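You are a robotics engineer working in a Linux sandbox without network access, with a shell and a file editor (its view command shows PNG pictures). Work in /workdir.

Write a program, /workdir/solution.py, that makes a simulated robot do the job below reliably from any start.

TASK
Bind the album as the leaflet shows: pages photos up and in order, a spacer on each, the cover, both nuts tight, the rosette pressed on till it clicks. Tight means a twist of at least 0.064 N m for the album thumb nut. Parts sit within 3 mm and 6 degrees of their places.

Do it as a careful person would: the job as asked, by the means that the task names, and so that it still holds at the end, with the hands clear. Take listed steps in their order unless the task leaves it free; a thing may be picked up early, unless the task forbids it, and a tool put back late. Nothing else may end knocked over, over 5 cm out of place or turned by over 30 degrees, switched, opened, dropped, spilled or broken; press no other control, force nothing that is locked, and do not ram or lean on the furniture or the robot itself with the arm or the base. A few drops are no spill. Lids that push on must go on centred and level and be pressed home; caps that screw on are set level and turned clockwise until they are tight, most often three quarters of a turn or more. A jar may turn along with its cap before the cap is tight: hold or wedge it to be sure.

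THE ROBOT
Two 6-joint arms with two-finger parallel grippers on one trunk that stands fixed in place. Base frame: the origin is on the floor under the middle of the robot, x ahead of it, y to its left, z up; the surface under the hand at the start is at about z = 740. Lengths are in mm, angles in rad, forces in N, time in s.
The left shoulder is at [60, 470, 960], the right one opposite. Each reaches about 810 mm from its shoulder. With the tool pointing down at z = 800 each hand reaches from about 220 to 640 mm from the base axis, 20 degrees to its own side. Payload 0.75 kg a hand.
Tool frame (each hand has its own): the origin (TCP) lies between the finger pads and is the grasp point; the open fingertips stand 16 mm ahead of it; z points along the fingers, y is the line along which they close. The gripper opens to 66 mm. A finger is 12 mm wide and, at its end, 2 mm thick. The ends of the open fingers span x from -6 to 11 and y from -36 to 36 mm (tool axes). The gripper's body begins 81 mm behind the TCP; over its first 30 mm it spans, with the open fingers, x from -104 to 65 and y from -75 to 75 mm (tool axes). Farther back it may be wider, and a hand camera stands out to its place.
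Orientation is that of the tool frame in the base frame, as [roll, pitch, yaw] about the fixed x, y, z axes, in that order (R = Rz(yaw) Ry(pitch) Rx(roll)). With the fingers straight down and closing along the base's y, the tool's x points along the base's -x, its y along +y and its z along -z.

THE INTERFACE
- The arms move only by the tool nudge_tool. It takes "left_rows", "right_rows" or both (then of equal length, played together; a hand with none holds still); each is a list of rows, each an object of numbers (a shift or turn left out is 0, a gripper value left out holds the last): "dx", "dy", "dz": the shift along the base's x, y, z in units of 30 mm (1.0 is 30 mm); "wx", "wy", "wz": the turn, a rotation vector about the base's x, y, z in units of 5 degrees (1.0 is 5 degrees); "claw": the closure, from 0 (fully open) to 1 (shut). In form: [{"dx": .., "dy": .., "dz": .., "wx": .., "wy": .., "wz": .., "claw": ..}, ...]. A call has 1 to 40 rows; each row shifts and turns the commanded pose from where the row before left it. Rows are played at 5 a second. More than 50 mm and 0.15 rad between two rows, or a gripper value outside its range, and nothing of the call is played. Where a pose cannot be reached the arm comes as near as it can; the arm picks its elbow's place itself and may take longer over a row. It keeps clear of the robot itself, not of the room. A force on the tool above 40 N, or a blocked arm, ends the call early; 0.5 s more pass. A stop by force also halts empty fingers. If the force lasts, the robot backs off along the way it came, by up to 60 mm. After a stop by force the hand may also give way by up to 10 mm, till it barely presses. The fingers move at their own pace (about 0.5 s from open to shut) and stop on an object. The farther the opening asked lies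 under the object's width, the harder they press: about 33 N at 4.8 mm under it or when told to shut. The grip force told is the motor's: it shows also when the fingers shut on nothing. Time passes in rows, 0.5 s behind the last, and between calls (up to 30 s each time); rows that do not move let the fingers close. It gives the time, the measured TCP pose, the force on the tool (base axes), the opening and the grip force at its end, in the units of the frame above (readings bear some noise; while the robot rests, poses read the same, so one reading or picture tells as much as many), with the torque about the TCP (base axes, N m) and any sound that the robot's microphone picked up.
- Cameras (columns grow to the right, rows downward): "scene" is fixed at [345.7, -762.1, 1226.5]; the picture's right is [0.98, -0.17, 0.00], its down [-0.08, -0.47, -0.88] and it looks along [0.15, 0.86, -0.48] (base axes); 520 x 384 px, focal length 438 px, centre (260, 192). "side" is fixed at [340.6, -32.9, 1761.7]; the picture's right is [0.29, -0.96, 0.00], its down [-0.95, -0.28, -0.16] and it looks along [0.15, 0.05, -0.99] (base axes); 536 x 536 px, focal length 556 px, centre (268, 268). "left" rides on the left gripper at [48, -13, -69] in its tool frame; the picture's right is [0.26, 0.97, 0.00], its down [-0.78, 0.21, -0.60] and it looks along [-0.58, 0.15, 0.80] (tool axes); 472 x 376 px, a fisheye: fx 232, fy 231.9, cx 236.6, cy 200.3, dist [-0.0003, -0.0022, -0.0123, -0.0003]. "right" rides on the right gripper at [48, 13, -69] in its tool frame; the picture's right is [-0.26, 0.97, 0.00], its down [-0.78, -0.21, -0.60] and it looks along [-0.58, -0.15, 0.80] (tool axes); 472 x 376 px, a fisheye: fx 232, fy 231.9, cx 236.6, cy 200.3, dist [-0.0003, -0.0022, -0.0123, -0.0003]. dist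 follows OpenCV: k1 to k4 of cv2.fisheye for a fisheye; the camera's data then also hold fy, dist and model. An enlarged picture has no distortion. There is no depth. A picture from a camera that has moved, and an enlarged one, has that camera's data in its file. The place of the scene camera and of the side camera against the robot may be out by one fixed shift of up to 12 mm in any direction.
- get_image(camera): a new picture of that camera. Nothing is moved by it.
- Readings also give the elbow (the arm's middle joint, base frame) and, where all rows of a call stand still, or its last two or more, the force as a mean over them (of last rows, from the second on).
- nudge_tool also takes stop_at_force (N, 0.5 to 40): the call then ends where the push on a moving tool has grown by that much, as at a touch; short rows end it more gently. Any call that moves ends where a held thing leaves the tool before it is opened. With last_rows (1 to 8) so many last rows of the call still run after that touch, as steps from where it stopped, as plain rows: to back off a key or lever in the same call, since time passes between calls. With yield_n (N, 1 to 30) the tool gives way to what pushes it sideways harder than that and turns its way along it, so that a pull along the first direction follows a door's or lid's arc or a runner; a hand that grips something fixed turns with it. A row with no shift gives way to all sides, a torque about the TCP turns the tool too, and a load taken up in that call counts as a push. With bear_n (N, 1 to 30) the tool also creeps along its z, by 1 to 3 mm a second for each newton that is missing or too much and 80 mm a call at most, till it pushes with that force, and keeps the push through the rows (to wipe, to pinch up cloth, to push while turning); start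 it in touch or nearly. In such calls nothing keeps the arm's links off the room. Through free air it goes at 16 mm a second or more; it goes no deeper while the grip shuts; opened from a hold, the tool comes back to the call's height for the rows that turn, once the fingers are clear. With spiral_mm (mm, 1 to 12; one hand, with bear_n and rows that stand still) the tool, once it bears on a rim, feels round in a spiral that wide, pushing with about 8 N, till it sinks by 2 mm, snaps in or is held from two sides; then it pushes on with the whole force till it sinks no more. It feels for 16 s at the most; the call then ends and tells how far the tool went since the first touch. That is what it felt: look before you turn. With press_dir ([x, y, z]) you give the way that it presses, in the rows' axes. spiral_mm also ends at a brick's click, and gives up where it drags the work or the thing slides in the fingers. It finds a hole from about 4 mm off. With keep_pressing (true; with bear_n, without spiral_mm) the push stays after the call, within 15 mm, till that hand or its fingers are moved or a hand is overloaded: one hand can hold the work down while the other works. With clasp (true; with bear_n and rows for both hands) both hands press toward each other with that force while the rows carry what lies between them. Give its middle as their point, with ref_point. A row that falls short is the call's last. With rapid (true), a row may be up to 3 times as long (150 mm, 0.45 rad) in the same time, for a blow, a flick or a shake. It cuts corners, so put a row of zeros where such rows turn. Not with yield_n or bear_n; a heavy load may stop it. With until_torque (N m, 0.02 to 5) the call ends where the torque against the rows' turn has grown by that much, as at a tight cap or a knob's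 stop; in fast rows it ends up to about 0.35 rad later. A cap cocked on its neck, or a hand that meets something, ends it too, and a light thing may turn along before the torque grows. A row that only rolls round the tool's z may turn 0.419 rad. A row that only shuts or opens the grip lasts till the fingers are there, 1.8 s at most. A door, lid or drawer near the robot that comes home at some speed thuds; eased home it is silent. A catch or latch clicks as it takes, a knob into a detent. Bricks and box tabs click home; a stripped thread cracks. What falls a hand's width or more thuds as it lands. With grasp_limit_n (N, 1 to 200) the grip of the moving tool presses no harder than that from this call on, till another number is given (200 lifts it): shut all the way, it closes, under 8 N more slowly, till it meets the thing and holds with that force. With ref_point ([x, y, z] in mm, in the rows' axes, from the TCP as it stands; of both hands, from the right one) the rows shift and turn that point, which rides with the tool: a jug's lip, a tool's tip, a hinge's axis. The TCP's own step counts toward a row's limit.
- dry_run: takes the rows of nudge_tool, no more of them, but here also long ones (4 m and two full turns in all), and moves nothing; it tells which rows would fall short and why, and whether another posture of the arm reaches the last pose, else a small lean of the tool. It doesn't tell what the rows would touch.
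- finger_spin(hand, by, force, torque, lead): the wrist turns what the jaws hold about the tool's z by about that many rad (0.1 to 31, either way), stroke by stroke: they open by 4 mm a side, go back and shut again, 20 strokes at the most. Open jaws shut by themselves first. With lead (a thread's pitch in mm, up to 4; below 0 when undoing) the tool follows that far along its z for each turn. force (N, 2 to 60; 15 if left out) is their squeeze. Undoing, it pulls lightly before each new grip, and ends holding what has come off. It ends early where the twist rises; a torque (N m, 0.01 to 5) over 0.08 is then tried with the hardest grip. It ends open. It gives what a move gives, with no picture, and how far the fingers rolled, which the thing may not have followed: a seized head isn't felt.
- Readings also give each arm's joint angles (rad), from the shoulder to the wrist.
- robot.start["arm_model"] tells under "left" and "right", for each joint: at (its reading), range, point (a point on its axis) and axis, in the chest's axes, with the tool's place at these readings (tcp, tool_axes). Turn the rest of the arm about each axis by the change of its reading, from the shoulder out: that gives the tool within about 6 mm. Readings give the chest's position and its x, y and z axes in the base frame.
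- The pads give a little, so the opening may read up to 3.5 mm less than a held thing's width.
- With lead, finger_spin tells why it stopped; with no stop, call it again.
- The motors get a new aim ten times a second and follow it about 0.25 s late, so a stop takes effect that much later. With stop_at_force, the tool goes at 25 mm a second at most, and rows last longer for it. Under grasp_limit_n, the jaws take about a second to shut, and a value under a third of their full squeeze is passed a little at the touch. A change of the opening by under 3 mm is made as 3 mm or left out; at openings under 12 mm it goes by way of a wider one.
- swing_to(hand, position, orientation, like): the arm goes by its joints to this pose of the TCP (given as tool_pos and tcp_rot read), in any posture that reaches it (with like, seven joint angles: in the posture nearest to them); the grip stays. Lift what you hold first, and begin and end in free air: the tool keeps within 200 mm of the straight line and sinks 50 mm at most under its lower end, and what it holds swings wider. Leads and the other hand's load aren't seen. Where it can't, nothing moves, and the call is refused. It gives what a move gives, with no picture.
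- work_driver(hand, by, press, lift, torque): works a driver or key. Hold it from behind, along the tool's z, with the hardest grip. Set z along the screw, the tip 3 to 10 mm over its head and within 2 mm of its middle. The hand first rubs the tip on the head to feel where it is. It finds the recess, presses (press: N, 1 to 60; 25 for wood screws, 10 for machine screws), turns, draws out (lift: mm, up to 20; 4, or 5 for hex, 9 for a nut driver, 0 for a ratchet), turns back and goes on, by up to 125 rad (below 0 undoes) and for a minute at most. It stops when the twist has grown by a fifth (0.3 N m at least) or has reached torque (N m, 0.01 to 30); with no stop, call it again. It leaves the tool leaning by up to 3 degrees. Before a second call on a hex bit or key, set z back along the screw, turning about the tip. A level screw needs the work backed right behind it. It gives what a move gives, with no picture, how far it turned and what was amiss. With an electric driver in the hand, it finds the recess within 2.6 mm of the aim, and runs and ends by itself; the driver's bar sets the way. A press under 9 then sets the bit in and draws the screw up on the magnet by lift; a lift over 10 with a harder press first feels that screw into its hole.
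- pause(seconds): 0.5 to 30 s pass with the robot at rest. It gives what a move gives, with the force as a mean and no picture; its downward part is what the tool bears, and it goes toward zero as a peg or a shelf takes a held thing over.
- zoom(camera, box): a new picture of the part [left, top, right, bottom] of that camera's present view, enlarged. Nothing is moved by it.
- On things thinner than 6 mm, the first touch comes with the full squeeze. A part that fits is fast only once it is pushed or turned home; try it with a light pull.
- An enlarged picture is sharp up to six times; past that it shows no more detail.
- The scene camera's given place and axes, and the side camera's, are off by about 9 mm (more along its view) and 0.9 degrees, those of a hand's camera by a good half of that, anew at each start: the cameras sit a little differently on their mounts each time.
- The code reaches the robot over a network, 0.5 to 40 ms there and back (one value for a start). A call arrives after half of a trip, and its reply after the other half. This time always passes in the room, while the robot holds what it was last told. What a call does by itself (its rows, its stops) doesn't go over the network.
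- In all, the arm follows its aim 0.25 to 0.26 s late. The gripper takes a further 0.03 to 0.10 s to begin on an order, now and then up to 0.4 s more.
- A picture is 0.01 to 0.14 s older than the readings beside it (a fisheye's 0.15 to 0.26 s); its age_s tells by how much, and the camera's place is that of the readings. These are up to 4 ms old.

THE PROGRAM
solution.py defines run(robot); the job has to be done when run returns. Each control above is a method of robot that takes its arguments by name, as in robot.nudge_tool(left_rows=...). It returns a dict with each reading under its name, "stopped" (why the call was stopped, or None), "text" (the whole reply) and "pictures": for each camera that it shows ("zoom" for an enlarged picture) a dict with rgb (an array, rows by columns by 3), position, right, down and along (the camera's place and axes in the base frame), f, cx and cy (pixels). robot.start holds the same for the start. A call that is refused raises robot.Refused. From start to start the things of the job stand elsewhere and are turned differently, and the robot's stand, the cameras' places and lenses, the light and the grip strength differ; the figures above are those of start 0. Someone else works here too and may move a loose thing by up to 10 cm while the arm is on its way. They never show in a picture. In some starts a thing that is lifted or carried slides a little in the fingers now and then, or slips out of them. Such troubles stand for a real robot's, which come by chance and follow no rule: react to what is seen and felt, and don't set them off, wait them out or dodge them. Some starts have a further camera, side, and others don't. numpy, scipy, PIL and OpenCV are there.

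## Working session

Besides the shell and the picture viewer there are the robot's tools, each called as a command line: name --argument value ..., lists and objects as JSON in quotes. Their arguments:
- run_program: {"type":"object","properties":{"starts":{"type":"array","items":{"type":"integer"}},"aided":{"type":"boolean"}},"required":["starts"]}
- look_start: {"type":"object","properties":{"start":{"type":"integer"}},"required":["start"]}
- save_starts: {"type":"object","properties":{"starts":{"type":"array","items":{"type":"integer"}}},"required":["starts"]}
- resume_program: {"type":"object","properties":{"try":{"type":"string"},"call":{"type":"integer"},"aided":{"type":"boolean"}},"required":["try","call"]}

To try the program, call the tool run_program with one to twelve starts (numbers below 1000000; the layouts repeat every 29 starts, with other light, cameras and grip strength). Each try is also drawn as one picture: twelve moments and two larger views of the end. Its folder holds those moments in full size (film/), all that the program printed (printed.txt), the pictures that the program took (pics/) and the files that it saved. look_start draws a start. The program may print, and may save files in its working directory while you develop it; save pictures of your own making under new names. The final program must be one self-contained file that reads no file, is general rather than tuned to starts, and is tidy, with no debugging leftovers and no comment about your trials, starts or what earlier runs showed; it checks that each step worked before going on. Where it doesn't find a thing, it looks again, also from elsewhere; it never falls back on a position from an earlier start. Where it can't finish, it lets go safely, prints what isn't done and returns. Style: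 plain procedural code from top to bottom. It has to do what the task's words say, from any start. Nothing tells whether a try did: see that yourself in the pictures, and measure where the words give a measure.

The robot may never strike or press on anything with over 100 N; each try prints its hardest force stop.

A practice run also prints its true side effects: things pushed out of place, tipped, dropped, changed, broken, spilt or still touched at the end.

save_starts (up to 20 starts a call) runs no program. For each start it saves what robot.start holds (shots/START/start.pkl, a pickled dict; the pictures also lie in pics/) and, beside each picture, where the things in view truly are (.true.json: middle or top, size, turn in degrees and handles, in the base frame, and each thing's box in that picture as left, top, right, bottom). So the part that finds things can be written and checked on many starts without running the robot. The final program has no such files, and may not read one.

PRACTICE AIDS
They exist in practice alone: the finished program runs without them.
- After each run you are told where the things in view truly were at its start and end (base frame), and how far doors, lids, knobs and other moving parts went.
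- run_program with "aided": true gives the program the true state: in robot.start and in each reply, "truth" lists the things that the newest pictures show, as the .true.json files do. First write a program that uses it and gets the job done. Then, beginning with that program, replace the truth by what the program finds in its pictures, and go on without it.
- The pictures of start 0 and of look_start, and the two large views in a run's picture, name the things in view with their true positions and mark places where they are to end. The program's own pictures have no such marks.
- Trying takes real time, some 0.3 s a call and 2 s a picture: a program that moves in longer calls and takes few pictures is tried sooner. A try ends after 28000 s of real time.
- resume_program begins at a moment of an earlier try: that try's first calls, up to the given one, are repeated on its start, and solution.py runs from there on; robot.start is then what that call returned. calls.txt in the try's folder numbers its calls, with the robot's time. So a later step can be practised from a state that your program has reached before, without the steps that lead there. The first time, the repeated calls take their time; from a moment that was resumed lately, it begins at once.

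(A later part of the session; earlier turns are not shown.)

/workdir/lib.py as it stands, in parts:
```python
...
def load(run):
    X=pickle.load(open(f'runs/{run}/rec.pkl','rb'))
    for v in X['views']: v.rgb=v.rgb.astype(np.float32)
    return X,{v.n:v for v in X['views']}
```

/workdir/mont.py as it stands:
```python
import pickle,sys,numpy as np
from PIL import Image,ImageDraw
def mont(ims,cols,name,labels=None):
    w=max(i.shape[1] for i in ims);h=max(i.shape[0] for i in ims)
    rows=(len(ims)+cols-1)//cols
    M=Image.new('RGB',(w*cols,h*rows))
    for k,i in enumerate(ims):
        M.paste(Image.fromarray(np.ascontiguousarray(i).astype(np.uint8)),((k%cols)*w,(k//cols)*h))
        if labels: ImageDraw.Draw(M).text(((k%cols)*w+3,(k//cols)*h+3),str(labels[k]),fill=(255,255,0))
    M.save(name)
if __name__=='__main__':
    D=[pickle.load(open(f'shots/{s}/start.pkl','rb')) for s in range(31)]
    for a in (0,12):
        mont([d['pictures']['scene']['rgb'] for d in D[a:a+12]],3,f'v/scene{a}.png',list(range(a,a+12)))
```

```bash
cd /workdir && ls runs | tail -12; f=runs/037_start23/printed.txt; n=$(grep -n "CHECKPOINT stack_up front" $f | cut -d: -f1); tail -n +$n $f | cut -c1-220 | head -230
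```

```text
036_start5
036_start6
036_start8
037_start0
037_start13
037_start23
037_start27
037_start3
037_start5
037_start6
037_start8
037_start9
CHECKPOINT stack_up front cover call 332 real 1304
  plan nut 17.4 right [31, 0, 0, -2.5] -22.0 (array([-125.,  -71.,    0.]), np.float64(0.0)) hind 0.0
  sight nut 0.95 [ 4.5 -2.7 -1.8  6.5 16.1 -0. ]
  pick nut [-3.4  0.4 -4.6 -6.2 31.6 -0.8] [-3.4  0.4 -4.6 -6.2 31.6 -0.8] 32.0
  plan nut 15.2 right [39, 0, 0, -2.5] -90.0 None hind 0.0
  sight nut 0.95 [ 0.  -0.2 -2.   8.6 -1.3  0. ]
  pick nut [0.4 0.3 1.4 3.  0.1 4.3] [ 0.4  0.2  1.2  2.8 -1.9  1.4] 17.2
  hold 1.0 [-0.2  0.  -0.  -0.1  1.4 -0. ] 17.2
  post 0.91 [0.2 0.2 0. ] 14
  above [-0.3  0.4 12.5 -1.8 -2.7  4.7]
  above [ 0.4 -2.5  3.1 -5.2  3.3 -9.4]
  hold 1.0 [-0.   0.1 -0.   1.   0.5 -0. ] 17.2
  hold 1.0 [ 0.  -0.1 -0.   0.6  0.6 -0. ] 17.2
  in [ 0.3 -0.1 -1.6  1.1  1.9  0.3]
  started [ 0.03  2.11 -2.37] [546  21 788] -130 1 | [506   1 765] -90 0 |
  nut 1.0 [0.6 0.2] 34.3 [-563.    -2.4] [546  20 788] -130 0 | [506   0 765] -90 0 |
   shut [-0.4 -1.5 -4.5] 16.8  turn 39.0 [ 1.3 -0.3 -0.3] -0.02 876.1 [546  20 788] -167 0 | [505   0 765] -90 0 |
   shut [-0.2 -0.9 -3.3] 17.2  turn 39.0 [ 1.2  0.  -0.1] 0.01 883.8 [545  21 788] 154 1 | [505   0 765] -90 1 |
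   shut [ 0.9 -0.4 -1.4] 17.2  turn 40.0 [ 0.6 -0.6  0.2] -0.08 891.4 [545  20 788] 113 1 | [505   0 765] -90 0 |
   shut [ 0.8 -1.  -1.2] 17.2  turn 39.0 [ 0.5 -0.5 -0.2] -0.05 898.8 [545  20 788] 74 1 | [505   0 765] -90 1 |
   shut [ 0.5 -0.6 -0.1] 17.2  turn 40.0 [-0.3 -0.2 -0.2] -0.05 906.4 [545  21 788] 31 1 | [505   0 765] -90 1 |
   shut [ 0.5 -0.1 -0.3] 17.2  turn 39.0 [-0.8  0.3 -0.4] -0.1 914.0 [545  21 788] -13 1 | [505   1 765] -90 1 |
   shut [ 0.  -0.3 -0.4] 17.2  turn 40.0 [-0.7  0.4 -0.2] -0.05 921.7 [544  21 788] -59 1 | [504   1 765] -90 1 |
  nut 1.0 [-0.7 -0.4] 33.1 [-562.8   -3.2] [544  20 788] -59 0 | [504   0 765] -90 0 |
   shut [ 0.5 -0.2  2.1] 17.2  turn 39.0 [-1.4 -0.3  0.1] 0.03 930.0 [544  21 788] -103 1 | [504   0 766] -90 1 |
   shut [0.3 0.1 1. ] 17.2  turn 39.0 [-1.   0.3 -0.1] -0.07 935.8 [545  21 788] -150 1 | [504   1 765] -90 1 |
   shut [0.2 0.1 0.2] 17.2  turn 39.0 [-1.2  0.4 -0.3] -0.03 941.8 [544  21 787] 166 1 | [504   1 765] -90 1 |
   shut [-0.3 -0.4  0.7] 17.2  turn 39.0 [-0.9  0.7 -0.4] -0.04 947.8 [544  21 787] 123 1 | [504   1 765] -90 1 |
   shut [ 0.1 -0.7 -0.6] 17.2  turn 39.0 [-0.6  0.8 -0.2] 0.0 953.8 [544  22 787] 79 1 | [504   1 765] -90 1 |
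   shut [-0.  -0.2 -0.2] 17.2  turn 39.0 [-0.8  0.6 -0.1] -0.06 959.9 [544  21 787] 35 1 | [504   1 765] -90 1 |
   shut [-1.  -0.1 -0.8] 17.2  turn 39.0 [-0.9  0.7  0.2] -0.09 965.7 [544  21 787] -11 2 | [504   1 766] -90 2 |
  nut 1.0 [ 0.5 -0.2] 32.4 [-562.2   -3. ] [544  20 787] -11 0 | [504   1 765] -90 0 |
   shut [ 0.4  0.4 -0.3] 17.2  turn 39.0 [-0.3  0.6  0.2] 0.03 973.5 [544  21 787] -49 1 | [504   1 765] -90 1 |
   shut [-0.   0.2 -0.7] 17.2  turn 39.0 [-0.2  0.8  0.1] -0.05 979.5 [544  22 787] -91 1 | [504   1 765] -90 1 |
   shut [-0.2  0.  -0.1] 16.8  turn 39.0 [0.  0.5 0.4] 0.01 985.6 [543  21 787] -132 1 | [503   1 765] -90 1 |
   shut [-0.6  0.4  0.7] 17.2  turn 39.0 [-0.6  0.3  0.6] -0.03 991.6 [543  21 787] -173 1 | [503   1 765] -90 1 |
   shut [-0.8  0.4  0.1] 17.2  turn 39.0 [-0.5  0.7 -0.2] -0.0 997.7 [544  22 787] 143 1 | [504   1 766] -90 1 |
   shut [0.  0.5 0. ] 17.2  turn 39.0 [0.2 0.5 0.3] -0.0 1003.5 [544  21 787] 105 1 | [503   1 765] -90 1 |
   shut [-0.7  0.6  0.5] 17.2  turn 39.0 [-0.5  0.1  0. ] 0.02 1009.5 [543  21 787] 64 1 | [503   1 765] -90 1 |
  nut 1.0 [-0.  0.] 32.6 [-561.3   -3.3] [544  21 786] 64 0 | [503   1 765] -90 0 |
   shut [ 0.2 -0.2 -0.1] 17.2  turn 39.0 [-0.3 -0.2  0.2] -0.09 1017.6 [543  21 787] 22 1 | [503   1 765] -90 1 |
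   shut [ 0.4 -0.4 -0.1] 17.2  turn 39.0 [-0.1 -0.2  0.1] 0.03 1023.6 [543  21 786] -19 0 | [503   1 765] -90 0 |
   shut [ 0.1 -0.1  0.4] 17.2  turn 39.0 [-0.5 -0.1  0.4] 0.01 1029.4 [543  21 786] -61 1 | [503   1 765] -90 1 |
   shut [ 0.2 -0.3  1.1] 17.2  turn 38.0 [ 0.1  0.2 -0.4] 0.03 1035.5 [544  22 786] -102 1 | [503   2 766] -90 1 |
   shut [-0.3  0.5  0.5] 17.2  turn 39.0 [-0.   0.3 -0.5] -0.09 1041.5 [543  22 786] -143 1 | [503   2 765] -90 1 |
   shut [-0.  -0.4 -0.7] 17.2  turn 39.0 [0.1 0.2 0.1] -0.12 1047.6 [543  22 786] 177 1 | [503   2 765] -90 1 |
   shut [-0.4 -0.1 -0.4] 16.8  turn 39.0 [-0.2  0.1  0.2] -0.01 1053.6 [543  21 786] 137 1 | [502   1 765] -90 1 |
  nut 1.0 [-0.5 -0.3] 32.2 [-560.6   -3.4] [543  21 786] 137 0 | [502   1 765] -90 0 |
   shut [ 0.2 -0.4 -0.9] 17.2  turn 39.0 [ 0.1  0.4 -0. ] 0.07 1061.4 [543  22 786] 94 1 | [503   2 765] -90 1 |
   shut [0.6 0.3 0. ] 17.2  turn 39.0 [-0.1  0.5 -0.1] -0.0 1067.4 [543  22 786] 51 1 | [503   2 765] -90 1 |
   shut [ 0.1  0.2 -0.2] 17.2  turn 38.0 [-0.3  0.6 -0.1] 0.07 1073.4 [542  22 785] 15 1 | [502   2 765] -90 0 |
   shut [-0.1  0.6  0.8] 17.2  turn 39.0 [-0.9  0.6  0.1] -0.15 1079.7 [542  22 785] -29 1 | [502   2 765] -90 1 |
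   shut [-0.1  0.4  0.3] 17.2  turn 38.0 [-1.   0.8 -0.1] 0.0 1085.7 [541  22 785] -69 1 | [501   2 765] -90 1 |
   shut [-0.4  0.1  0.1] 17.2  turn 38.0 [-0.6  0.6 -0.2] -0.08 1091.8 [542  22 785] -107 0 | [502   2 765] -90 0 |
   shut [-1.   0.2 -0.3] 17.2  turn 39.0 [-0.4  0.4  0.3] -0.07 1098.0 [541  22 785] -146 0 | [501   2 765] -90 0 |
  nut 1.0 [0.2 0.1] 31.4 [-559.3   -3.7] [541  22 785] -147 0 | [501   2 765] -90 0 |
   shut [ 0.4 -0.4  0.2] 17.2  turn 39.0 [-0.4  0.4  0.2] -0.04 1106.3 [541  23 785] 170 1 | [501   3 765] -90 1 |
   shut [ 0.3 -0.  -0.1] 17.2  turn 39.0 [-0.6 -0.2  0.6] -0.01 1112.3 [541  22 785] 130 0 | [501   2 765] -90 0 |
   shut [-0.   0.6 -0.1] 17.2  turn 39.0 [-0.7  0.5  0. ] -0.15 1118.3 [541  23 785] 86 1 | [501   3 765] -90 1 |
   shut [-0.4  0.1 -0.6] 16.8  turn 39.0 [-0.3 -0.2  0. ] -0.09 1124.3 [541  22 785] 46 0 | [501   2 765] -90 0 |
  nut 1.0 [-0.2  0. ] 30.9 [-558.9   -4.1] [541  22 785] 46 0 | [501   2 765] -90 0 |
  tight? 4.22 0.9 31.4 -0.028 [ 4. -8.  4. -6. -2.  7.] [ 4.   -3.91  0.  ]
   shut [-0.  -0.4 -0.3] 17.2  turn 39.0 [-0.7  0.   0.2] 0.08 1132.2 [540  23 785] 3 1 | [500   3 765] -90 1 |
   shut [ 0.3 -0.3  0.6] 16.8  turn 38.0 [-0.7  0.   0. ] -0.11 1138.0 [541  23 785] -42 1 | [501   3 765] -90 1 |
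   shut [ 0.  -0.   0.2] 17.2  turn 39.0 [-1.  -0.3 -0. ] -0.1 1143.8 [541  23 785] -82 0 | [501   3 765] -90 0 |
   shut [-0.1  0.2  0.1] 17.2  turn 39.0 [-0.5 -0.   0.1] -0.07 1149.8 [541  23 785] -127 1 | [500   3 765] -90 1 |
  nut 1.0 [0.2 0.1] 30.5 [-558.7   -4.3] [541  23 784] -127 0 | [501   3 765] -90 0 |
  tight? 4.65 1.03 30.9 -0.039 [ 4. -7.  3. -2. -0.  3.] [ 4.   -3.77  0.  ]
   shut [ 0.2 -0.1  0.1] 17.2  turn 39.0 [-0.6 -0.2  0. ] -0.11 1157.7 [540  23 784] -166 0 | [500   3 765] -90 0 |
   shut [ 0.1 -0.2  0.1] 17.2  turn 39.0 [-0.6  0.1 -0.1] -0.11 1163.6 [541  23 784] 151 1 | [500   3 765] -90 1 |
   shut [-0.2 -0.  -0.5] 16.8  turn 39.0 [-0.3  0.  -0.2] -0.13 1169.6 [540  23 784] 110 1 | [500   3 765] -90 1 |
   shut [-0.5 -0.2 -0.3] 17.2  turn 38.0 [-0.3  0.1 -0.1] 0.01 1175.6 [540  23 784] 70 1 | [500   3 765] -90 1 |
  nut 1.0 [0.2 0. ] 29.9 [-558.1   -4.2] [540  23 784] 70 0 | [500   3 765] -90 0 |
  tight? 5.08 1.07 30.5 -0.054 [ 5. -6.  2. -5. -2.  6.] [ 4.  -3.8  0. ]
   shut [0.2 0.  0.1] 17.2  turn 39.0 [-0.3 -0.2  0.2] 0.0 1183.7 [540  23 784] 27 1 | [500   3 765] -90 1 |
   shut [-0.1  0.2 -0. ] 16.8  turn 39.0 [-0.3  0.4 -0.3] -0.08 1189.8 [540  24 784] -12 1 | [499   3 765] -90 1 |
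   shut [ 0.   0.5 -0. ] 17.2  turn 39.0 [-0.6  0.2  0.1] -0.11 1195.6 [539  23 784] -54 1 | [499   3 765] -90 1 |
   shut [-0.4  0.2  0.5] 17.2  turn 38.0 [ 0.  -0.4 -0.3] 0.07 1201.8 [540  23 784] -91 0 | [500   3 765] -90 0 |
  nut 1.0 [ 0.  -0.1] 29.6 [-557.7   -4.5] [540  23 783] -91 0 | [500   3 765] -90 0 |
  tight? 5.51 1.09 29.9 -0.038 [ 4. -7.  4.  1. -2.  2.] [ 3.99 -3.8   0.  ]
   shut [-0.1 -0.2 -0.4] 17.2  turn 38.0 [-0.  -0.2  0.5] 0.08 1210.0 [539  23 784] -91 0 | [499   3 765] -90 0 |
   shut [-0.2  0.3 -0.1] 17.2  turn 37.0 [-0.  -0.4  0.4] 0.08 1216.0 [539  23 784] -91 0 | [499   3 765] -90 0 |
   shut [-0.3  0.2 -0.4] 17.2  turn 39.0 [-0.2 -0.2  0.1] 0.11 1221.8 [539  23 784] -91 0 | [499   3 765] -90 0 |
   shut [-0.3  0.1 -0.1] 17.2  turn 37.0 [-0.  -0.   0.2] 0.12 1227.8 [539  23 784] -91 0 | [499   4 765] -90 0 |
  nut 1.0 [-0.4 -0.1] 29.7 [-556.8   -4.5] [539  23 783] -91 0 | [499   4 765] -90 0 |
  tight? 5.93 1.04 29.7 0.039 [ 3. -7.  4. -0. -3.  2.] [ 4.   -3.39  0.  ]
   shut [-0.2  0.3 -0.1] 17.2  turn 38.0 [ 0.3 -0.5 -0.4] 0.14 1235.8 [539  23 784] -91 0 | [499   4 765] -90 0 |
   shut [ 0.1 -0.4 -0.1] 17.2  turn 39.0 [ 0.5 -0.3 -0.2] 0.11 1242.0 [539  23 784] -91 0 | [499   4 765] -90 0 |
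   shut [-0.2 -0.2  0.2] 17.2  turn 38.0 [-0.3 -0.  -0.1] 0.14 1247.8 [538  24 783] -91 0 | [498   4 765] -90 0 |
   shut [-0.7  0.4  0.6] 17.2  turn 38.0 [ 0.3 -0.2  0.3] 0.08 1254.2 [538  24 784] -91 0 | [497   4 765] -90 0 |
  nut 1.0 [ 0.2 -0. ] 30.0 [-555.6   -4.4] [538  24 783] -90 0 | [497   4 765] -90 0 |
  tight? 6.36 0.62 29.7 0.106 [ 4. -5.  1. -3. -1.  8.] [ 3.59 -2.92  0.  ]
   shut [ 0.3 -0.7 -0.8] 17.2  turn 38.0 [ 0.8 -0.5  0.2] 0.11 1262.4 [538  24 784] -91 0 | [497   4 765] -90 0 |
   shut [ 0.5 -0.1 -0.9] 17.2  turn 38.0 [-0.2 -0.2  0.4] 0.07 1268.4 [537  24 784] -91 0 | [497   4 765] -90 0 |
   shut [-0.4  0.2 -0.1] 17.2  turn 38.0 [-0.6 -0.   0.3] 0.03 1274.4 [537  24 784] -91 0 | [497   4 765] -90 0 |
   shut [-0.5 -0.1 -0.2] 17.2  turn 38.0 [0.3 0.1 0.3] 0.14 1280.5 [537  24 784] -91 0 | [496   5 765] -90 0 |
  nut 1.0 [0.1 0. ] 29.9 [-554.4   -5.2] [537  24 783] -90 0 | [496   5 765] -90 0 |
  tight? 6.78 0.19 29.9 0.129 [ 4. -7.  0. -1.  1.  4.] [ 3.46 -2.64  0.  ]
CHECKPOINT screw_on nut call 526 real 3581
  plan nut 8.9 right [36, 0, 0, -2.5] -15.0 None hind 0.0
  sight nut 1.0 [ 1.4 -0.5 -0.8 13.5  6.1 -0. ]
  pick nut [-0.8 -0.3 -0.4 -5.9 13.4 -2.3] [ 0.1  0.5  0.1 -1.8  6.3 -1.5] 17.2
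  INJECTED DROP nut stack 31.0 [-34. -44.  45.]
  LOOK FOR nut [-87. -42.  51.]
  locate right 483 0.88 0.11 [ 1.2 25.6  0.8  9.4 -3.7 -1. ]
  found nut False 1.0 [-2.7 59.1  4.3] [-0.7 61.4  0. ] [-0.  2.] T [-14  19  37] y0 t0 | T [-88 -43   6] y-6 t0 |
  plan nut 7.0 left [31, 0, 0, -2.5] -15.0 None hind 0.0
  sight nut 0 [0. 0. 0. 0. 0. 0.]
  LOOK FOR nut [ 1. 60. 50.]
  locate right 599 0.87 0.14 [  2.9 -25.1  -4.5 -23.1  13.5  13.7]
  found nut False 1.0 [-88.2 -42.2   0. ] [-88.2 -42.2   0. ] [0. 0.] T [-14  19  37] y0 t0 | T [-88 -43   6] y-6 t0 |
  plan nut 10.4 right [36, 0, 0, -2.5] 105.0 None hind 0.2
  locate right 220 0.89 0.11 [ 1.5 -6.1  2.1 18.9  2.1 -0.5]
  sight nut 1.0 [ 0.1 -0.4  1.1  4.4  9.8  0. ]
  pick nut [ 0.2  1.3  1.6 -3.8 12.7 10.7] [ 0.1  1.7  1.8 -1.6 14.8  8.1] 17.2
  locate right 368 0.92 0.07 [-3.2  6.4  4.2 23.9 -7.3  7.1]
  hold 1.0 [-0.5  0.  -0.   0.3  0.6 -0. ] 17.2
  post 0.88 [0.2 0.2 0. ] 23
  above [ 0.1  0.4 13.5  1.  -3.3  3.9]
  above [ 0.4 -0.6  5.5  0.9  3.2 -6. ]
  hold 1.0 [-0.   0.1 -0.   0.4  0.  -0. ] 17.2
  hold 1.0 [ 0.  -0.  -0.   1.5  0.1 -0. ] 17.2
  in [ 0.4  0.3 -1.5 -1.  -3.1  4.3]
  started [-1.    0.87 -4.3 ] [536  25 784] -90 0 | [456  25 789] 145 0 | [496   5 765] -90 0 |
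  nut 1.0 [-0.4 -0.4] 34.6 [-556.7   -1.3] [536  25 783] -90 0 | [456  24 788] 145 0 | [496   5 765] -90 0 |
   shut [ 0.4 -1.  -3.1] 17.2  turn 67.0 [ 1.6  0.1 -0.7] 0.0 1443.0 [537  25 783] -90 0 | [457  25 788] 78 0 | [497   5 765] -90 0 |
   shut [-0.7 -0.2 -2. ] 17.2  turn 66.0 [ 0.8 -0.  -0.6] 0.03 1454.2 [537  25 783] -90 0 | [457  25 788] 11 0 | [497   5 765] -90 0 |
   shut [ 0.1 -0.5 -0.8] 17.2  turn 67.0 [ 0.7 -0.  -0.6] -0.03 1465.6 [537  25 783] -90 0 | [457  25 788] -57 0 | [497   5 765] -90 0 |
   shut [ 0.2 -0.2 -0.7] 16.8  turn 67.0 [ 0.2  0.  -0.6] -0.08 1476.6 [536  25 784] -90 0 | [456  25 788] -124 0 | [496   5 765] -90 0 |
  nut 1.0 [0.4 0.2] 34.2 [-556.9   -0.6] [536  25 783] -90 0 | [456  25 788] -124 0 | [496   5 765] -90 0 |
   shut [ 0.3 -0.7 -0.4] 17.2  turn 66.0 [ 1.1 -0.6 -0.3] -0.01 1489.5 [536  25 783] -90 0 | [456  25 787] 170 0 | [496   5 765] -90 0 |
   shut [0.4 0.1 0.4] 17.2  turn 67.0 [-0.4  0.  -1.1] -0.04 1500.5 [536  25 784] -90 0 | [456  25 787] 101 0 | [496   5 765] -90 0 |
   shut [ 0.2 -0.2  0.5] 17.2  turn 67.0 [ 0.6 -0.3 -0.1] 0.0 1511.8 [537  25 783] -90 0 | [457  25 787] 30 0 | [497   5 765] -90 0 |
   shut [-0.6 -0.1 -0.7] 16.8  turn 66.0 [-0.3  0.  -0.3] -0.0 1522.8 [536  25 784] -90 0 | [456  25 787] -36 0 | [496   5 765] -90 0 |
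  nut 1.0 [-0.2 -0. ] 33.8 [-556.4   -1.6] [536  25 783] -90 0 | [456  25 787] -36 0 | [496   5 765] -90 0 |
   shut [ 0.5 -0.6  0.8] 17.2  turn 67.0 [ 0.6 -1.4 -0.6] 0.04 1533.1 [536  25 784] -90 0 | [456  25 787] -104 0 | [496   5 765] -90 0 |
   shut [ 0.5 -0.6 -0.3] 17.2  turn 67.0 [ 0.5 -1.1 -0.3] 0.01 1541.5 [536  26 784] -90 0 | [456  25 787] -178 0 | [496   5 765] -90 0 |
   shut [ 0.5 -0.4 -0. ] 16.8  turn 67.0 [ 1.7 -1.5  0.1] 0.06 1549.9 [536  25 783] -90 0 | [456  25 786] 115 0 | [496   5 765] -90 0 |
   shut [0.8 0.  0.5] 17.2  turn 66.0 [ 0.3 -0.5 -0.4] 0.08 1558.4 [536  26 784] -90 1 | [456  26 786] 48 1 | [496   6 765] -90 1 |
  nut 1.0 [-0.2  0.1] 32.8 [-557.1   -1.3] [536  26 783] -90 0 | [456  25 786] 48 0 | [496   6 765] -90 0 |
   shut [ 0.1 -0.6  0.1] 17.2  turn 67.0 [-4.4  6.1  9.9] 0.03 1569.0 [530  32 790] -90 3 | [450  32 797] -21 3 | [489  12 773] -90 3 |
   shut [-3.1  3.3  1.7] 17.2  turn 67.0 [-1.7  0.4 -0.2] 0.05 1577.7 [535  26 789] -90 1 | [455  26 792] -86 1 | [495   6 770] -90 1 |
   shut [ 1.4 -0.8  1.6] 16.8  turn 67.0 [ 1.  -2.8 -2.4] -0.04 1586.3 [533  24 791] -90 3 | [453  24 789] -150 3 | [494   5 770] -90 3 |
   shut [ 0.2 -0.8 -1.3] 16.8  turn 66.0 [ 1.2 -0.5 -0.4] 0.0 1594.7 [535  26 784] -90 1 | [455  26 786] 143 1 | [495   5 765] -90 1 |
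  nut 1.0 [ 0.  -0.2] 32.5 [-556.9   -1.4] [535  25 783] -90 0 | [455  25 786] 143 0 | [495   5 765] -90 0 |
   shut [-0.1 -0.4 -1.4] 17.2  turn 67.0 [0.  0.6 2.9] 0.05 1605.1 [535  26 787] -90 1 | [455  26 789] 74 1 | [495   6 768] -90 1 |
   shut [ 0.7  0.  -0.3] 17.2  turn 67.0 [0.2 0.4 3.7] 0.02 1613.6 [535  26 787] -90 0 | [455  26 789] 6 0 | [495   6 769] -90 0 |
   shut [-0.4  0.  -1. ] 16.8  turn 67.0 [-0.2  0.1 -0.7] 0.0 1622.3 [535  26 783] -90 0 | [455  26 785] -62 0 | [495   6 765] -90 0 |
   shut [-0.2  0.2 -0.3] 17.2  turn 66.0 [-0.  -0.3  0.1] 0.03 1630.7 [535  26 784] -90 0 | [455  26 785] -128 0 | [495   6 765] -90 0 |
  nut 1.0 [-0.1 -0. ] 31.8 [-556.1   -1.3] [535  26 783] -90 0 | [455  26 785] -128 0 | [495   6 765] -90 0 |
   shut [ 0.6 -0.5  0.7] 17.2  turn 67.0 [ 0.   0.1 -0.5] -0.01 1641.4 [535  26 784] -90 0 | [455  26 785] 160 1 | [495   6 765] -90 0 |
   shut [ 0.2 -0.9  0.5] 17.2  turn 66.0 [ 0.1 -0.7 -0.6] -0.08 1649.8 [535  26 784] -90 1 | [455  25 785] 88 1 | [495   5 765] -90 1 |
  nut 1.0 [ 0.1 -0.7] 30.9 [-556.    -2.2] [535  25 783] -90 0 | [455  25 785] 88 0 | [495   5 765] -90 0 |
  tight? 4.07 0.94 31.8 -0.005 [ 4. -4.  0.  3. -2. -5.] [-1.81  0.98  0.  ]
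   shut [ 0.1  0.2 -0.1] 17.2  turn 66.0 [ 0.5  0.3 -0.1] 0.01 1659.9 [535  26 784] -90 0 | [455  26 785] 23 0 | [495   6 765] -90 0 |
   shut [-0.2  0.3 -0.4] 17.2  turn 66.0 [-0.3  0.5 -0.1] -0.0 1668.4 [535  26 784] -90 0 | [455  26 785] -47 1 | [495   6 765] -90 0 |
  nut 1.0 [0.  0.4] 30.8 [-555.9   -1.7] [535  26 783] -90 0 | [455  25 785] -47 0 | [495   6 765] -90 0 |
  tight? 4.44 1.23 30.9 -0.014 [ 4. -5.  1.  5. -2. -7.] [-1.87  0.57  0.  ]
   shut [0.1 0.6 0.8] 17.2  turn 67.0 [-1.  -0.2 -0.6] 0.0 1678.8 [535  26 784] -90 1 | [455  26 785] -123 1 | [495   5 765] -90 1 |
   shut [ 0.  -0.5  0.4] 17.2  turn 66.0 [ 0.6 -0.5 -0.5] -0.02 1687.3 [535  26 784] -90 0 | [455  26 784] 172 0 | [495   6 765] -90 0 |
  nut 1.0 [-0.1  0.3] 30.7 [-556.2   -1.5] [535  26 783] -90 0 | [455  26 784] 172 0 | [495   6 765] -90 0 |
  tight? 4.81 0.99 30.8 -0.022 [ 4. -3. -0.  4.  1. -7.] [-1.66  0.9   0.  ]
   shut [-0.  -0.3 -0.8] 17.2  turn 66.0 [ 0.1 -0.1 -0.3] -0.02 1697.5 [535  27 784] -90 1 | [455  27 784] 102 1 | [495   6 765] -90 1 |
   shut [ 0.4 -0.6 -0.7] 17.2  turn 67.0 [ 0.1 -0.8 -0.1] -0.05 1705.9 [535  26 784] -90 1 | [455  26 784] 28 1 | [495   6 765] -90 1 |
  nut 1.0 [-0.  -0.3] 30.3 [-556.3   -2.3] [535  26 783] -90 0 | [455  26 784] 28 0 | [495   6 765] -90 0 |
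  tight? 5.18 0.9 30.7 -0.019 [ 6. -4. -1. -4.  1.  3.] [-1.77  1.32  0.  ]
   shut [0.2 0.6 0.6] 17.2  turn 66.0 [-0.1  0.3 -0.2] 0.02 1716.3 [535  26 784] -90 0 | [455  26 784] -38 0 | [495   6 765] -90 0 |
   shut [-0.6  0.1  0. ] 17.2  turn 66.0 [-0.6  0.6  0.1] 0.04 1724.8 [535  27 784] -90 1 | [455  26 784] -107 1 | [495   6 766] -90 1 |
  nut 1.0 [-0.1 -0.1] 30.5 [-556.2   -2.5] [535  26 783] -90 0 | [455  26 784] -107 0 | [495   6 765] -90 0 |
  tight? 5.55 0.62 30.5 -0.011 [ 5. -4.  0.  5.  0. -9.] [-1.42  0.87  0.  ]
   shut [ 0.2  0.3 -0. ] 17.2  turn 66.0 [-1.2  1.9  6.1] -0.07 1735.2 [534  26 789] -91 1 | [454  28 790] -153 1 | [493   7 771] -91 1 |
   shut [-1.8  3.1  1.8] 17.2  turn 65.0 [-7.5  6.3 -0.2] 0.12 1743.8 [533  26 785] -94 3 | [453  31 789] -155 3 | [491   9 768] -93 3 |
  nut 1.0 [-1.8  2.8] 34.6 [-556.3   -1.7] [532  25 785] -92 3 | [452  28 789] -154 3 | [491   7 768] -92 3 |
  tight? 5.91 0.26 30.5 0.001 [ 2. -4.  4.  3. -2. -7.] [ 2.93 -3.22  0.  ]
   shut [-1.6  1.3  1.8] 17.2  turn 65.0 [-1.2  2.3 -0.8] 0.13 1756.7 [532  26 785] -94 3 | [453  31 789] -155 3 | [490   9 768] -93 3 |
   shut [-0.6  1.3  1.2] 16.8  turn 65.0 [-1.7  2.2 -0. ] 0.11 1767.5 [532  26 785] -94 3 | [453  30 789] -155 3 | [490   8 768] -93 3 |
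  nut 1.0 [-2.2 -3.1] 33.4 [-556.    -0.6] [530  25 784] -90 3 | [450  25 789] -152 3 | [489   5 768] -90 3 |
  tight? 6.27 -0.74 33.4 0.052 [ 0. -1.  1.  0.  3. -6.] [ 4. -4.  0.]
   shut [-0.4  0.6  1.3] 16.8  turn 65.0 [ 0.1 -1.1 -0.9] 0.18 1777.7 [529  25 784] -90 3 | [449  25 789] -152 3 | [488   5 768] -90 3 |
   shut [-1.2  0.5  1. ] 17.2  turn 65.0 [ 1.5 -1.2 -0.8] 0.18 1786.2 [529  25 784] -90 3 | [449  26 789] -152 3 | [488   5 768] -90 3 |
  nut 0.95 [-1.5  0. ] 33.9 [-555.8   -1.2] [529  25 784] -90 3 | [449  25 789] -152 3 | [488   5 768] -90 3 |
  tight? 6.63 -1.41 33.9 0.103 [-2.  1.  0.  3.  2. -6.] [ 3.17 -2.84  0.  ]
   shut [-0.5  1.   1.1] 17.2  turn 65.0 [ 5.1 -2.7 -1.3] 0.21 1799.0 [528  25 784] -90 3 | [448  25 789] -152 3 | [487   5 768] -90 3 |
   shut [-0.6  1.   0.7] 17.2  turn 65.0 [ 5.  -2.9 -0.7] 0.25 1810.2 [527  25 784] -90 3 | [447  25 789] -152 3 | [486   5 768] -90 3 |
  nut 0.9 [-2.1 -0.1] 34.4 [-555.3   -2.6] [527  25 785] -90 3 | [447  25 789] -151 3 | [486   5 768] -90 3 |
  tight? 6.99 -1.73 33.9 0.171 [-3.  3.  0.  4.  4. -7.] [-1.85 -0.01  0.  ]
   shut [-0.5  0.  -0.5] 16.8  turn 65.0 [ 3.3 -2.2 -0.5] 0.24 1823.3 [525  25 784] -90 3 | [445  25 789] -152 3 | [484   5 768] -90 3 |
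   shut [-0.3  0.5 -0.3] 17.2  turn 65.0 [ 4.2 -2.6 -0.3] 0.19 1834.5 [525  25 784] -90 3 | [445  25 789] -152 3 | [484   5 768] -90 3 |
  nut 0.92 [-5.1  1. ] 33.7 [-555.4   -2.6] [521  26 785] -90 3 | [442  26 789] -152 3 | [481   6 768] -90 3 |
  tight? 7.35 -1.34 33.9 0.204 [-4.  2.  2.  3.  1. -9.] [-4.    2.39  0.  ]
   shut [-0.  -0.4 -1.1] 16.8  turn 65.0 [ 2.7 -3.1 -0.1] 0.16 1844.7 [520  25 785] -91 3 | [440  26 789] -152 3 | [479   6 768] -90 3 |
   shut [-0.8  0.3 -0.6] 17.2  turn 67.0 [ 5.9 -4.5 -0.1] 0.05 1853.2 [519  26 785] -90 3 | [439  26 789] -152 3 | [478   6 768] -90 3 |
  nut 0.92 [-5.4  0.1] 34.5 [-555.6   -1.3] [516  27 785] -90 3 | [436  26 789] -151 3 | [475   6 768] -89 3 |
  tight? 7.72 -0.72 34.4 0.178 [-4.  0.  1.  0.  2. -3.] [-4.  4.  0.]
   shut [0.4 0.5 0.9] 17.2  turn 65.0 [ 1.8  2.6 -0.3] 0.14 1866.2 [511  13 789] -103 0 | [433  31 789] -164 0 | [468   2 771] -102 0 |
   shut [-1.8  1.8  1.1] 16.8  turn 66.0 [ 6.6 -4.  -0.7] 0.11 1877.2 [513  22 785] -93 3 | [433  26 789] -154 3 | [471   4 769] -93 3 |
  nut 0.67 [-1.  -1.4] 52.1 [-555.2   -1.4] [507  28 785] -88 4 | [428  25 790] -149 4 | [467   6 769] -88 4 |
  LOOK FOR nut [-108.   19.   40.]
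  found nut True 1.0 [-122.4   19.6   34.9] [-122.4   19.8   31. ] [0. 0.] T [-43  22  39] y2 t4 | T [-122   19   44] y-59 t4 |
  plan nut 6.9 left [25, 0, 0, -2.5] 0.0 None hind 0.0
  sight nut 1.0 [ -0.   -1.    4.6 -10.4   9.9   0. ]
  pick nut [-1.4  0.5 -3.7 -1.2  1.1 -8. ] [ -3.   -1.   -4.   -0.1   2.2 -16.8] 17.2
  hold 0.88 [ 2.4 -0.9  0.1 -0.3  1.6  0. ] 17.6
  post 0.0 [-2.6 -3.2  0. ] 30
  above [-0.1  0.1 13.7  1.7 -0.3  1.8]
  above [ 0.8  2.7 -1.5  6.2  2.4 -1.1]
  hold 0.65 [ 0.3  0.3  0.  -0.2  0.1  0. ] 17.2
  hold 0.56 [-0.  -0.1  0.  -0.3  0.1  0. ] 17.2
  in [-3.  -1.9 -2.8  1.1  2.8 -2.1]
  above [0.3 2.7 7.8 8.  4.8 4.3]
  above [-0.8 -0.2  4.5 -2.1  2.4 -2. ]
  hold 0.78 [-0.1  0.1  0.  -0.3  0.2  0. ] 17.2
  hold 0.53 [-0.  -0.1  0.  -0.3  0.   0. ] 17.2
  in [-1.8 -1.6 -5.4  1.3  0.8 -2. ]
  started [-1.97 -0.27 -7.4 ] [496 -43 789] -148 1 | [453  24 789] 151 1 | [457 -20 771] -148 1 |
  nut 1.0 [ 0.7 -1.2] 38.2 [-551.3   -0.2] [499 -43 785] -147 5 | [456  24 789] 151 5 | [459 -20 770] -147 5 |
   shut [2.8 4.2 0.4] 16.0  turn 88.0 [-2.9 -5.3  0.8] -0.02 1973.0 [387 -27 789] 127 0 | [451  22 789] 65 0 | [407  13 771] 127 0 |
   shut [0.4 0.1 0.5] 10.1  nut 0.69 [1.2 2.9] 47.2 [-551.1   -0.7] [385 -43 783] 143 7 | [432  21 791] 82 7 | [395   1 767] 143 7 |
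  LOOK FOR nut [-92.  21.  44.]
  found nut False 1.0 [-176.1  -63.7    4.8] [-180.3  -69.6   -6. ] [-0.  2.] T [-165  -49   37] y233 t7 | T [-118   15   45] y172 t7 |
  plan nut 6.9 left [25, 0, 0, -2.5] -15.0 None hind 0.0
  fallen? 173.9375 [2.9 4.8] 0.04 [0.27 0.96] [14.6 17.8]
  plan nut 1.4 right [25, 0, 0, -2] 75.0 None hind 0.0
  fallen? 487.1875 [6.1 6.4] 0.02 [-0.48 -0.88] [-5.   3.5]
  sight nut 0.62 [-8.3  6.8 -3.1 -6.9  3.9  0. ]
  sight nut 0.54 [-5.1  5.7  7.5 -4.4  8.8  0. ]
  sight nut 0.54 [-3.3  5.6  1.5  2.4  5.2  0. ]
  sight nut 0.5 [-2.9  1.6  1.2 -3.8 -4.6  0. ]
  LOOK FOR nut [-163.  -53.   29.]
  found nut False 1.0 [-112.2   35.1    2.1] [-111.7   36.3    0. ] [0. 1.] T [-164  -51   37] y234 t7 | T [-118   14   45] y173 t7 |
```

```bash
cd /workdir && cat lib.py | head -60; cat > t71.py <<'E'
import pickle, sys, numpy as np
np.set_printoptions(suppress=True, linewidth=220, precision=2)
run=sys.argv[1]; t0=float(sys.argv[2]); t1=float(sys.argv[3])
D=pickle.load(open('runs/%s/rec.pkl'%run,'rb'))
for i,(k,kw,r) in enumerate(D['rec']):
    c=r.get('clock')
    if c is None or not t0<=c<=t1: continue
    h='left' if 'left_rows' in kw or kw.get('hand')=='left' else 'right'
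    rows=kw.get(h+'_rows')
    s=''
    if rows:
        A=np.array([[x.get(n,0) for n in ('dx','dy','dz','wx','wy','wz')] for x in rows])*[30,30,30,5,5,5]
        s='%d rows sum %s'%(len(A),A.sum(0))
    print(i+1,k,c,h,s,{a:b for a,b in kw.items() if 'rows' not in a and a not in('position','like','orientation')})
    if k in('nudge_tool','swing_to'):
        print('     pos',r[h+'_tool_pos'],'rot',r[h+'_tcp_rot'],'F',r[h+'_force'],'T',r[h+'_torque'],'q',r[h+'_joint angles'],r['stopped'])
        print('     ',[l for l in r['text'].split('\n') if l and not l.startswith(('left_','right_','chest','clock','truth','stops so'))])
E
python3 t71.py 037_start23 1549 1600
```

```text
import pickle,time,sys
exec(open('/workdir/a_core.py').read()+open('/workdir/b_see.py').read()+open('/workdir/c_plan.py').read())
from mont import mont
np.set_printoptions(suppress=True,linewidth=200,precision=2)
K=np.array([1,1,1,1000,1000,1000])
def rect(v,pose,hx,hy,res=.25):
    xs=np.arange(hx,-hx-1e-6,-res);ys=np.arange(hy,-hy-1e-6,-res)
    P=np.stack(np.broadcast_arrays(xs[:,None],ys[None,:],0.),-1)
    return np.nan_to_num(sample(v.rgb,v.picture,v.board@pose,P)).clip(0,255).astype(np.uint8)
def draw(v,kind,pose,res=.25,m=12):
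    z=kind.edges[0][0,2];hx,hy=kind.half+m
    I=rect(v,pose@flat(0,0,z),hx,hy,res)
    cam=inv(v.board@pose)[:3,3]
    for p in kind.edges[0]:
        p=cam+(p-cam)*(z-cam[2])/(p[2]-cam[2]);I[int(round((hx-p[0])/res)),int(round((hy-p[1])/res))]=(0,255,255)
    return I
def old(run):
    X=pickle.load(open(f'runs/{run}/rec.pkl','rb'))['extra'];g={}
    for e in X:
        v=e[2]
        if not hasattr(v,'locked'): continue
        raw=v.picture['rgb'].astype(np.float32)
        g.setdefault(e[1],np.nansum(v.rgb,(0,1))/raw.sum((0,1)))
        v.rgb=without_fingers(SimpleNamespace(opening=v.opening,mount=inv(v.tip)@inv(v.board)),v.picture,raw*g[e[1]])
    return [e for e in X if hasattr(e[2],'locked')]
def load(run):
    X=pickle.load(open(f'runs/{run}/rec.pkl','rb'))
    for v in X['views']: v.rgb=v.rgb.astype(np.float32)
    return X,{v.n:v for v in X['views']}
617 nudge_tool 1549.9 right 18 rows sum [-15.71  14.5  -24.86  -1.99   7.72 -63.66] {'yield_n': 30}
     pos [446.8, 28.7, 794.0] rot [-3.037, -0.565, -0.436] F [-6.3, -15.1, 2.2] T [0.1, -0.13, 0.14] q [1.079, 1.19, 0.0, 0.565, -0.583, 1.281, -1.517] None
      ["right joints allow a turn about the tool's z of: [4.538, -1.396]"]
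618 nudge_tool 1554.2 right 17 rows sum [ 15.35 -14.24  24.84   1.18  -8.44  63.63] {'yield_n': 30, 'grasp_limit_n': 200}
     pos [453.7, 17.2, 804.2] rot [-3.023, -0.655, 0.674] F [5.4, 6.6, 0.4] T [-0.03, 0.01, 0.09] q [0.897, 0.787, 0.0, 1.377, -0.054, 0.312, -2.915] None
      ["right joints allow a turn about the tool's z of: [5.934, -0.175]"]
619 nudge_tool 1558.4 right 18 rows sum [-16.11  15.11 -24.96  -2.22   7.75 -63.67] {'yield_n': 30}
     pos [445.8, 29.6, 793.9] rot [-3.042, -0.568, -0.429] F [-6.6, -15.9, 1.0] T [0.11, -0.12, 0.17] q [1.08, 1.197, 0.0, 0.552, -0.581, 1.292, -1.525] None
      ["right joints allow a turn about the tool's z of: [4.538, -1.396]"]
620 nudge_tool 1559.5 right 2 rows sum [0 0 0 0 0 0] {'grasp_limit_n': 200}
     pos [437.2, 35.3, 793.3] rot [-3.045, -0.564, -0.417] F [-6.9, -15.1, 1.4] T [0.15, -0.16, 0.08] q [1.098, 1.201, 0.0, 0.543, -0.578, 1.299, -1.525] None
      ["right joints allow a turn about the tool's z of: [4.538, -1.396]"]
621 swing_to 1560.2 right  {'hand': 'right'}
     pos [437.0, 36.1, 793.8] rot [-3.045, -0.56, -0.419] F [4.7, 7.6, -0.6] T [-0.17, -0.03, -0.06] q [1.098, 1.206, 0.0, 0.531, -0.574, 1.306, -1.529] None
      []
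623 nudge_tool 1564.9 right 18 rows sum [ 15.85 -16.5   17.4    1.27  -7.93  63.37] {'yield_n': 30, 'grasp_limit_n': 200}
     pos [452.5, 16.3, 800.9] rot [-3.025, -0.651, 0.676] F [4.3, 6.5, 0.2] T [-0.03, -0.03, 0.04] q [0.897, 0.791, 0.0, 1.381, -0.061, 0.311, -2.908] None
      ["right joints allow a turn about the tool's z of: [5.934, -0.175]"]
624 nudge_tool 1569.0 right 18 rows sum [-17.39  16.   -26.    -2.8    7.74 -63.55] {'yield_n': 30}
     pos [440.0, 36.1, 801.3] rot [-3.038, -0.555, -0.426] F [-12.5, -25.0, 4.0] T [0.15, -0.08, 0.13] q [1.091, 1.201, 0.0, 0.513, -0.565, 1.318, -1.541] None
      ["right joints allow a turn about the tool's z of: [4.538, -1.396]"]
625 nudge_tool 1573.5 right 18 rows sum [ 17.35 -15.76  25.98   2.15  -8.73  63.52] {'yield_n': 30, 'grasp_limit_n': 200}
     pos [449.4, 19.9, 802.7] rot [-3.018, -0.656, 0.682] F [6.5, 9.2, 0.2] T [-0.23, 0.1, 0.06] q [0.902, 0.789, 0.0, 1.382, -0.037, 0.304, -2.934] None
      ["right joints allow a turn about the tool's z of: [5.934, -0.175]"]
626 nudge_tool 1577.7 right 18 rows sum [-12.31  10.62 -24.27  -2.24   7.3  -63.95] {'yield_n': 30}
     pos [443.1, 29.9, 792.4] rot [-3.037, -0.571, -0.426] F [-6.5, -14.0, 2.7] T [0.18, -0.12, 0.18] q [1.086, 1.18, 0.0, 0.592, -0.59, 1.267, -1.51] None
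      ["right joints allow a turn about the tool's z of: [4.538, -1.396]"]
627 nudge_tool 1582.2 right 18 rows sum [ 13.79 -12.13  23.4    1.66  -7.86  63.63] {'yield_n': 30, 'grasp_limit_n': 200}
     pos [454.0, 15.7, 802.6] rot [-3.021, -0.655, 0.677] F [4.9, 7.4, -0.2] T [-0.16, 0.05, 0.02] q [0.894, 0.789, 0.0, 1.382, -0.045, 0.307, -2.927] None
      ["right joints allow a turn about the tool's z of: [5.934, -0.175]"]
628 nudge_tool 1586.3 right 18 rows sum [-13.57  12.19 -24.03  -2.31   7.04 -63.92] {'yield_n': 30}
     pos [446.2, 27.2, 790.1] rot [-3.051, -0.564, -0.436] F [-7.3, -16.5, -0.1] T [0.18, -0.15, 0.1] q [1.079, 1.204, 0.0, 0.546, -0.579, 1.299, -1.522] None
      ["right joints allow a turn about the tool's z of: [4.538, -1.396]"]
629 nudge_tool 1590.6 right 17 rows sum [ 12.83 -11.72  23.21   1.77  -7.79  63.84] {'yield_n': 30, 'grasp_limit_n': 200}
     pos [452.7, 16.0, 799.7] rot [-3.018, -0.647, 0.67] F [5.8, 8.7, -0.2] T [-0.11, 0.12, 0.04] q [0.895, 0.794, 0.0, 1.379, -0.044, 0.311, -2.922] None
      ["right joints allow a turn about the tool's z of: [5.934, -0.175]"]
630 nudge_tool 1594.7 right 18 rows sum [-14.    13.76 -25.15  -2.2    7.23 -63.66] {'yield_n': 30}
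     pos [445.7, 29.7, 789.2] rot [-3.046, -0.566, -0.429] F [-0.1, -2.9, 0.4] T [0.09, -0.06, 0.07] q [1.082, 1.206, 0.0, 0.546, -0.581, 1.29, -1.522] None
      ["right joints allow a turn about the tool's z of: [4.538, -1.396]"]
631 nudge_tool 1595.8 right 2 rows sum [0 0 0 0 0 0] {'grasp_limit_n': 200}
     pos [441.5, 32.6, 789.1] rot [-3.046, -0.564, -0.422] F [-4.1, -7.7, 0.4] T [0.1, -0.11, 0.11] q [1.089, 1.206, 0.0, 0.546, -0.579, 1.288, -1.522] None
      ["right joints allow a turn about the tool's z of: [4.538, -1.396]"]
632 swing_to 1596.5 right  {'hand': 'right'}
     pos [441.0, 32.7, 788.8] rot [-3.046, -0.56, -0.423] F [0.4, 0.1, 0.0] T [0.04, 0.01, 0.04] q [1.089, 1.206, 0.0, 0.546, -0.576, 1.29, -1.524] None
      []
```

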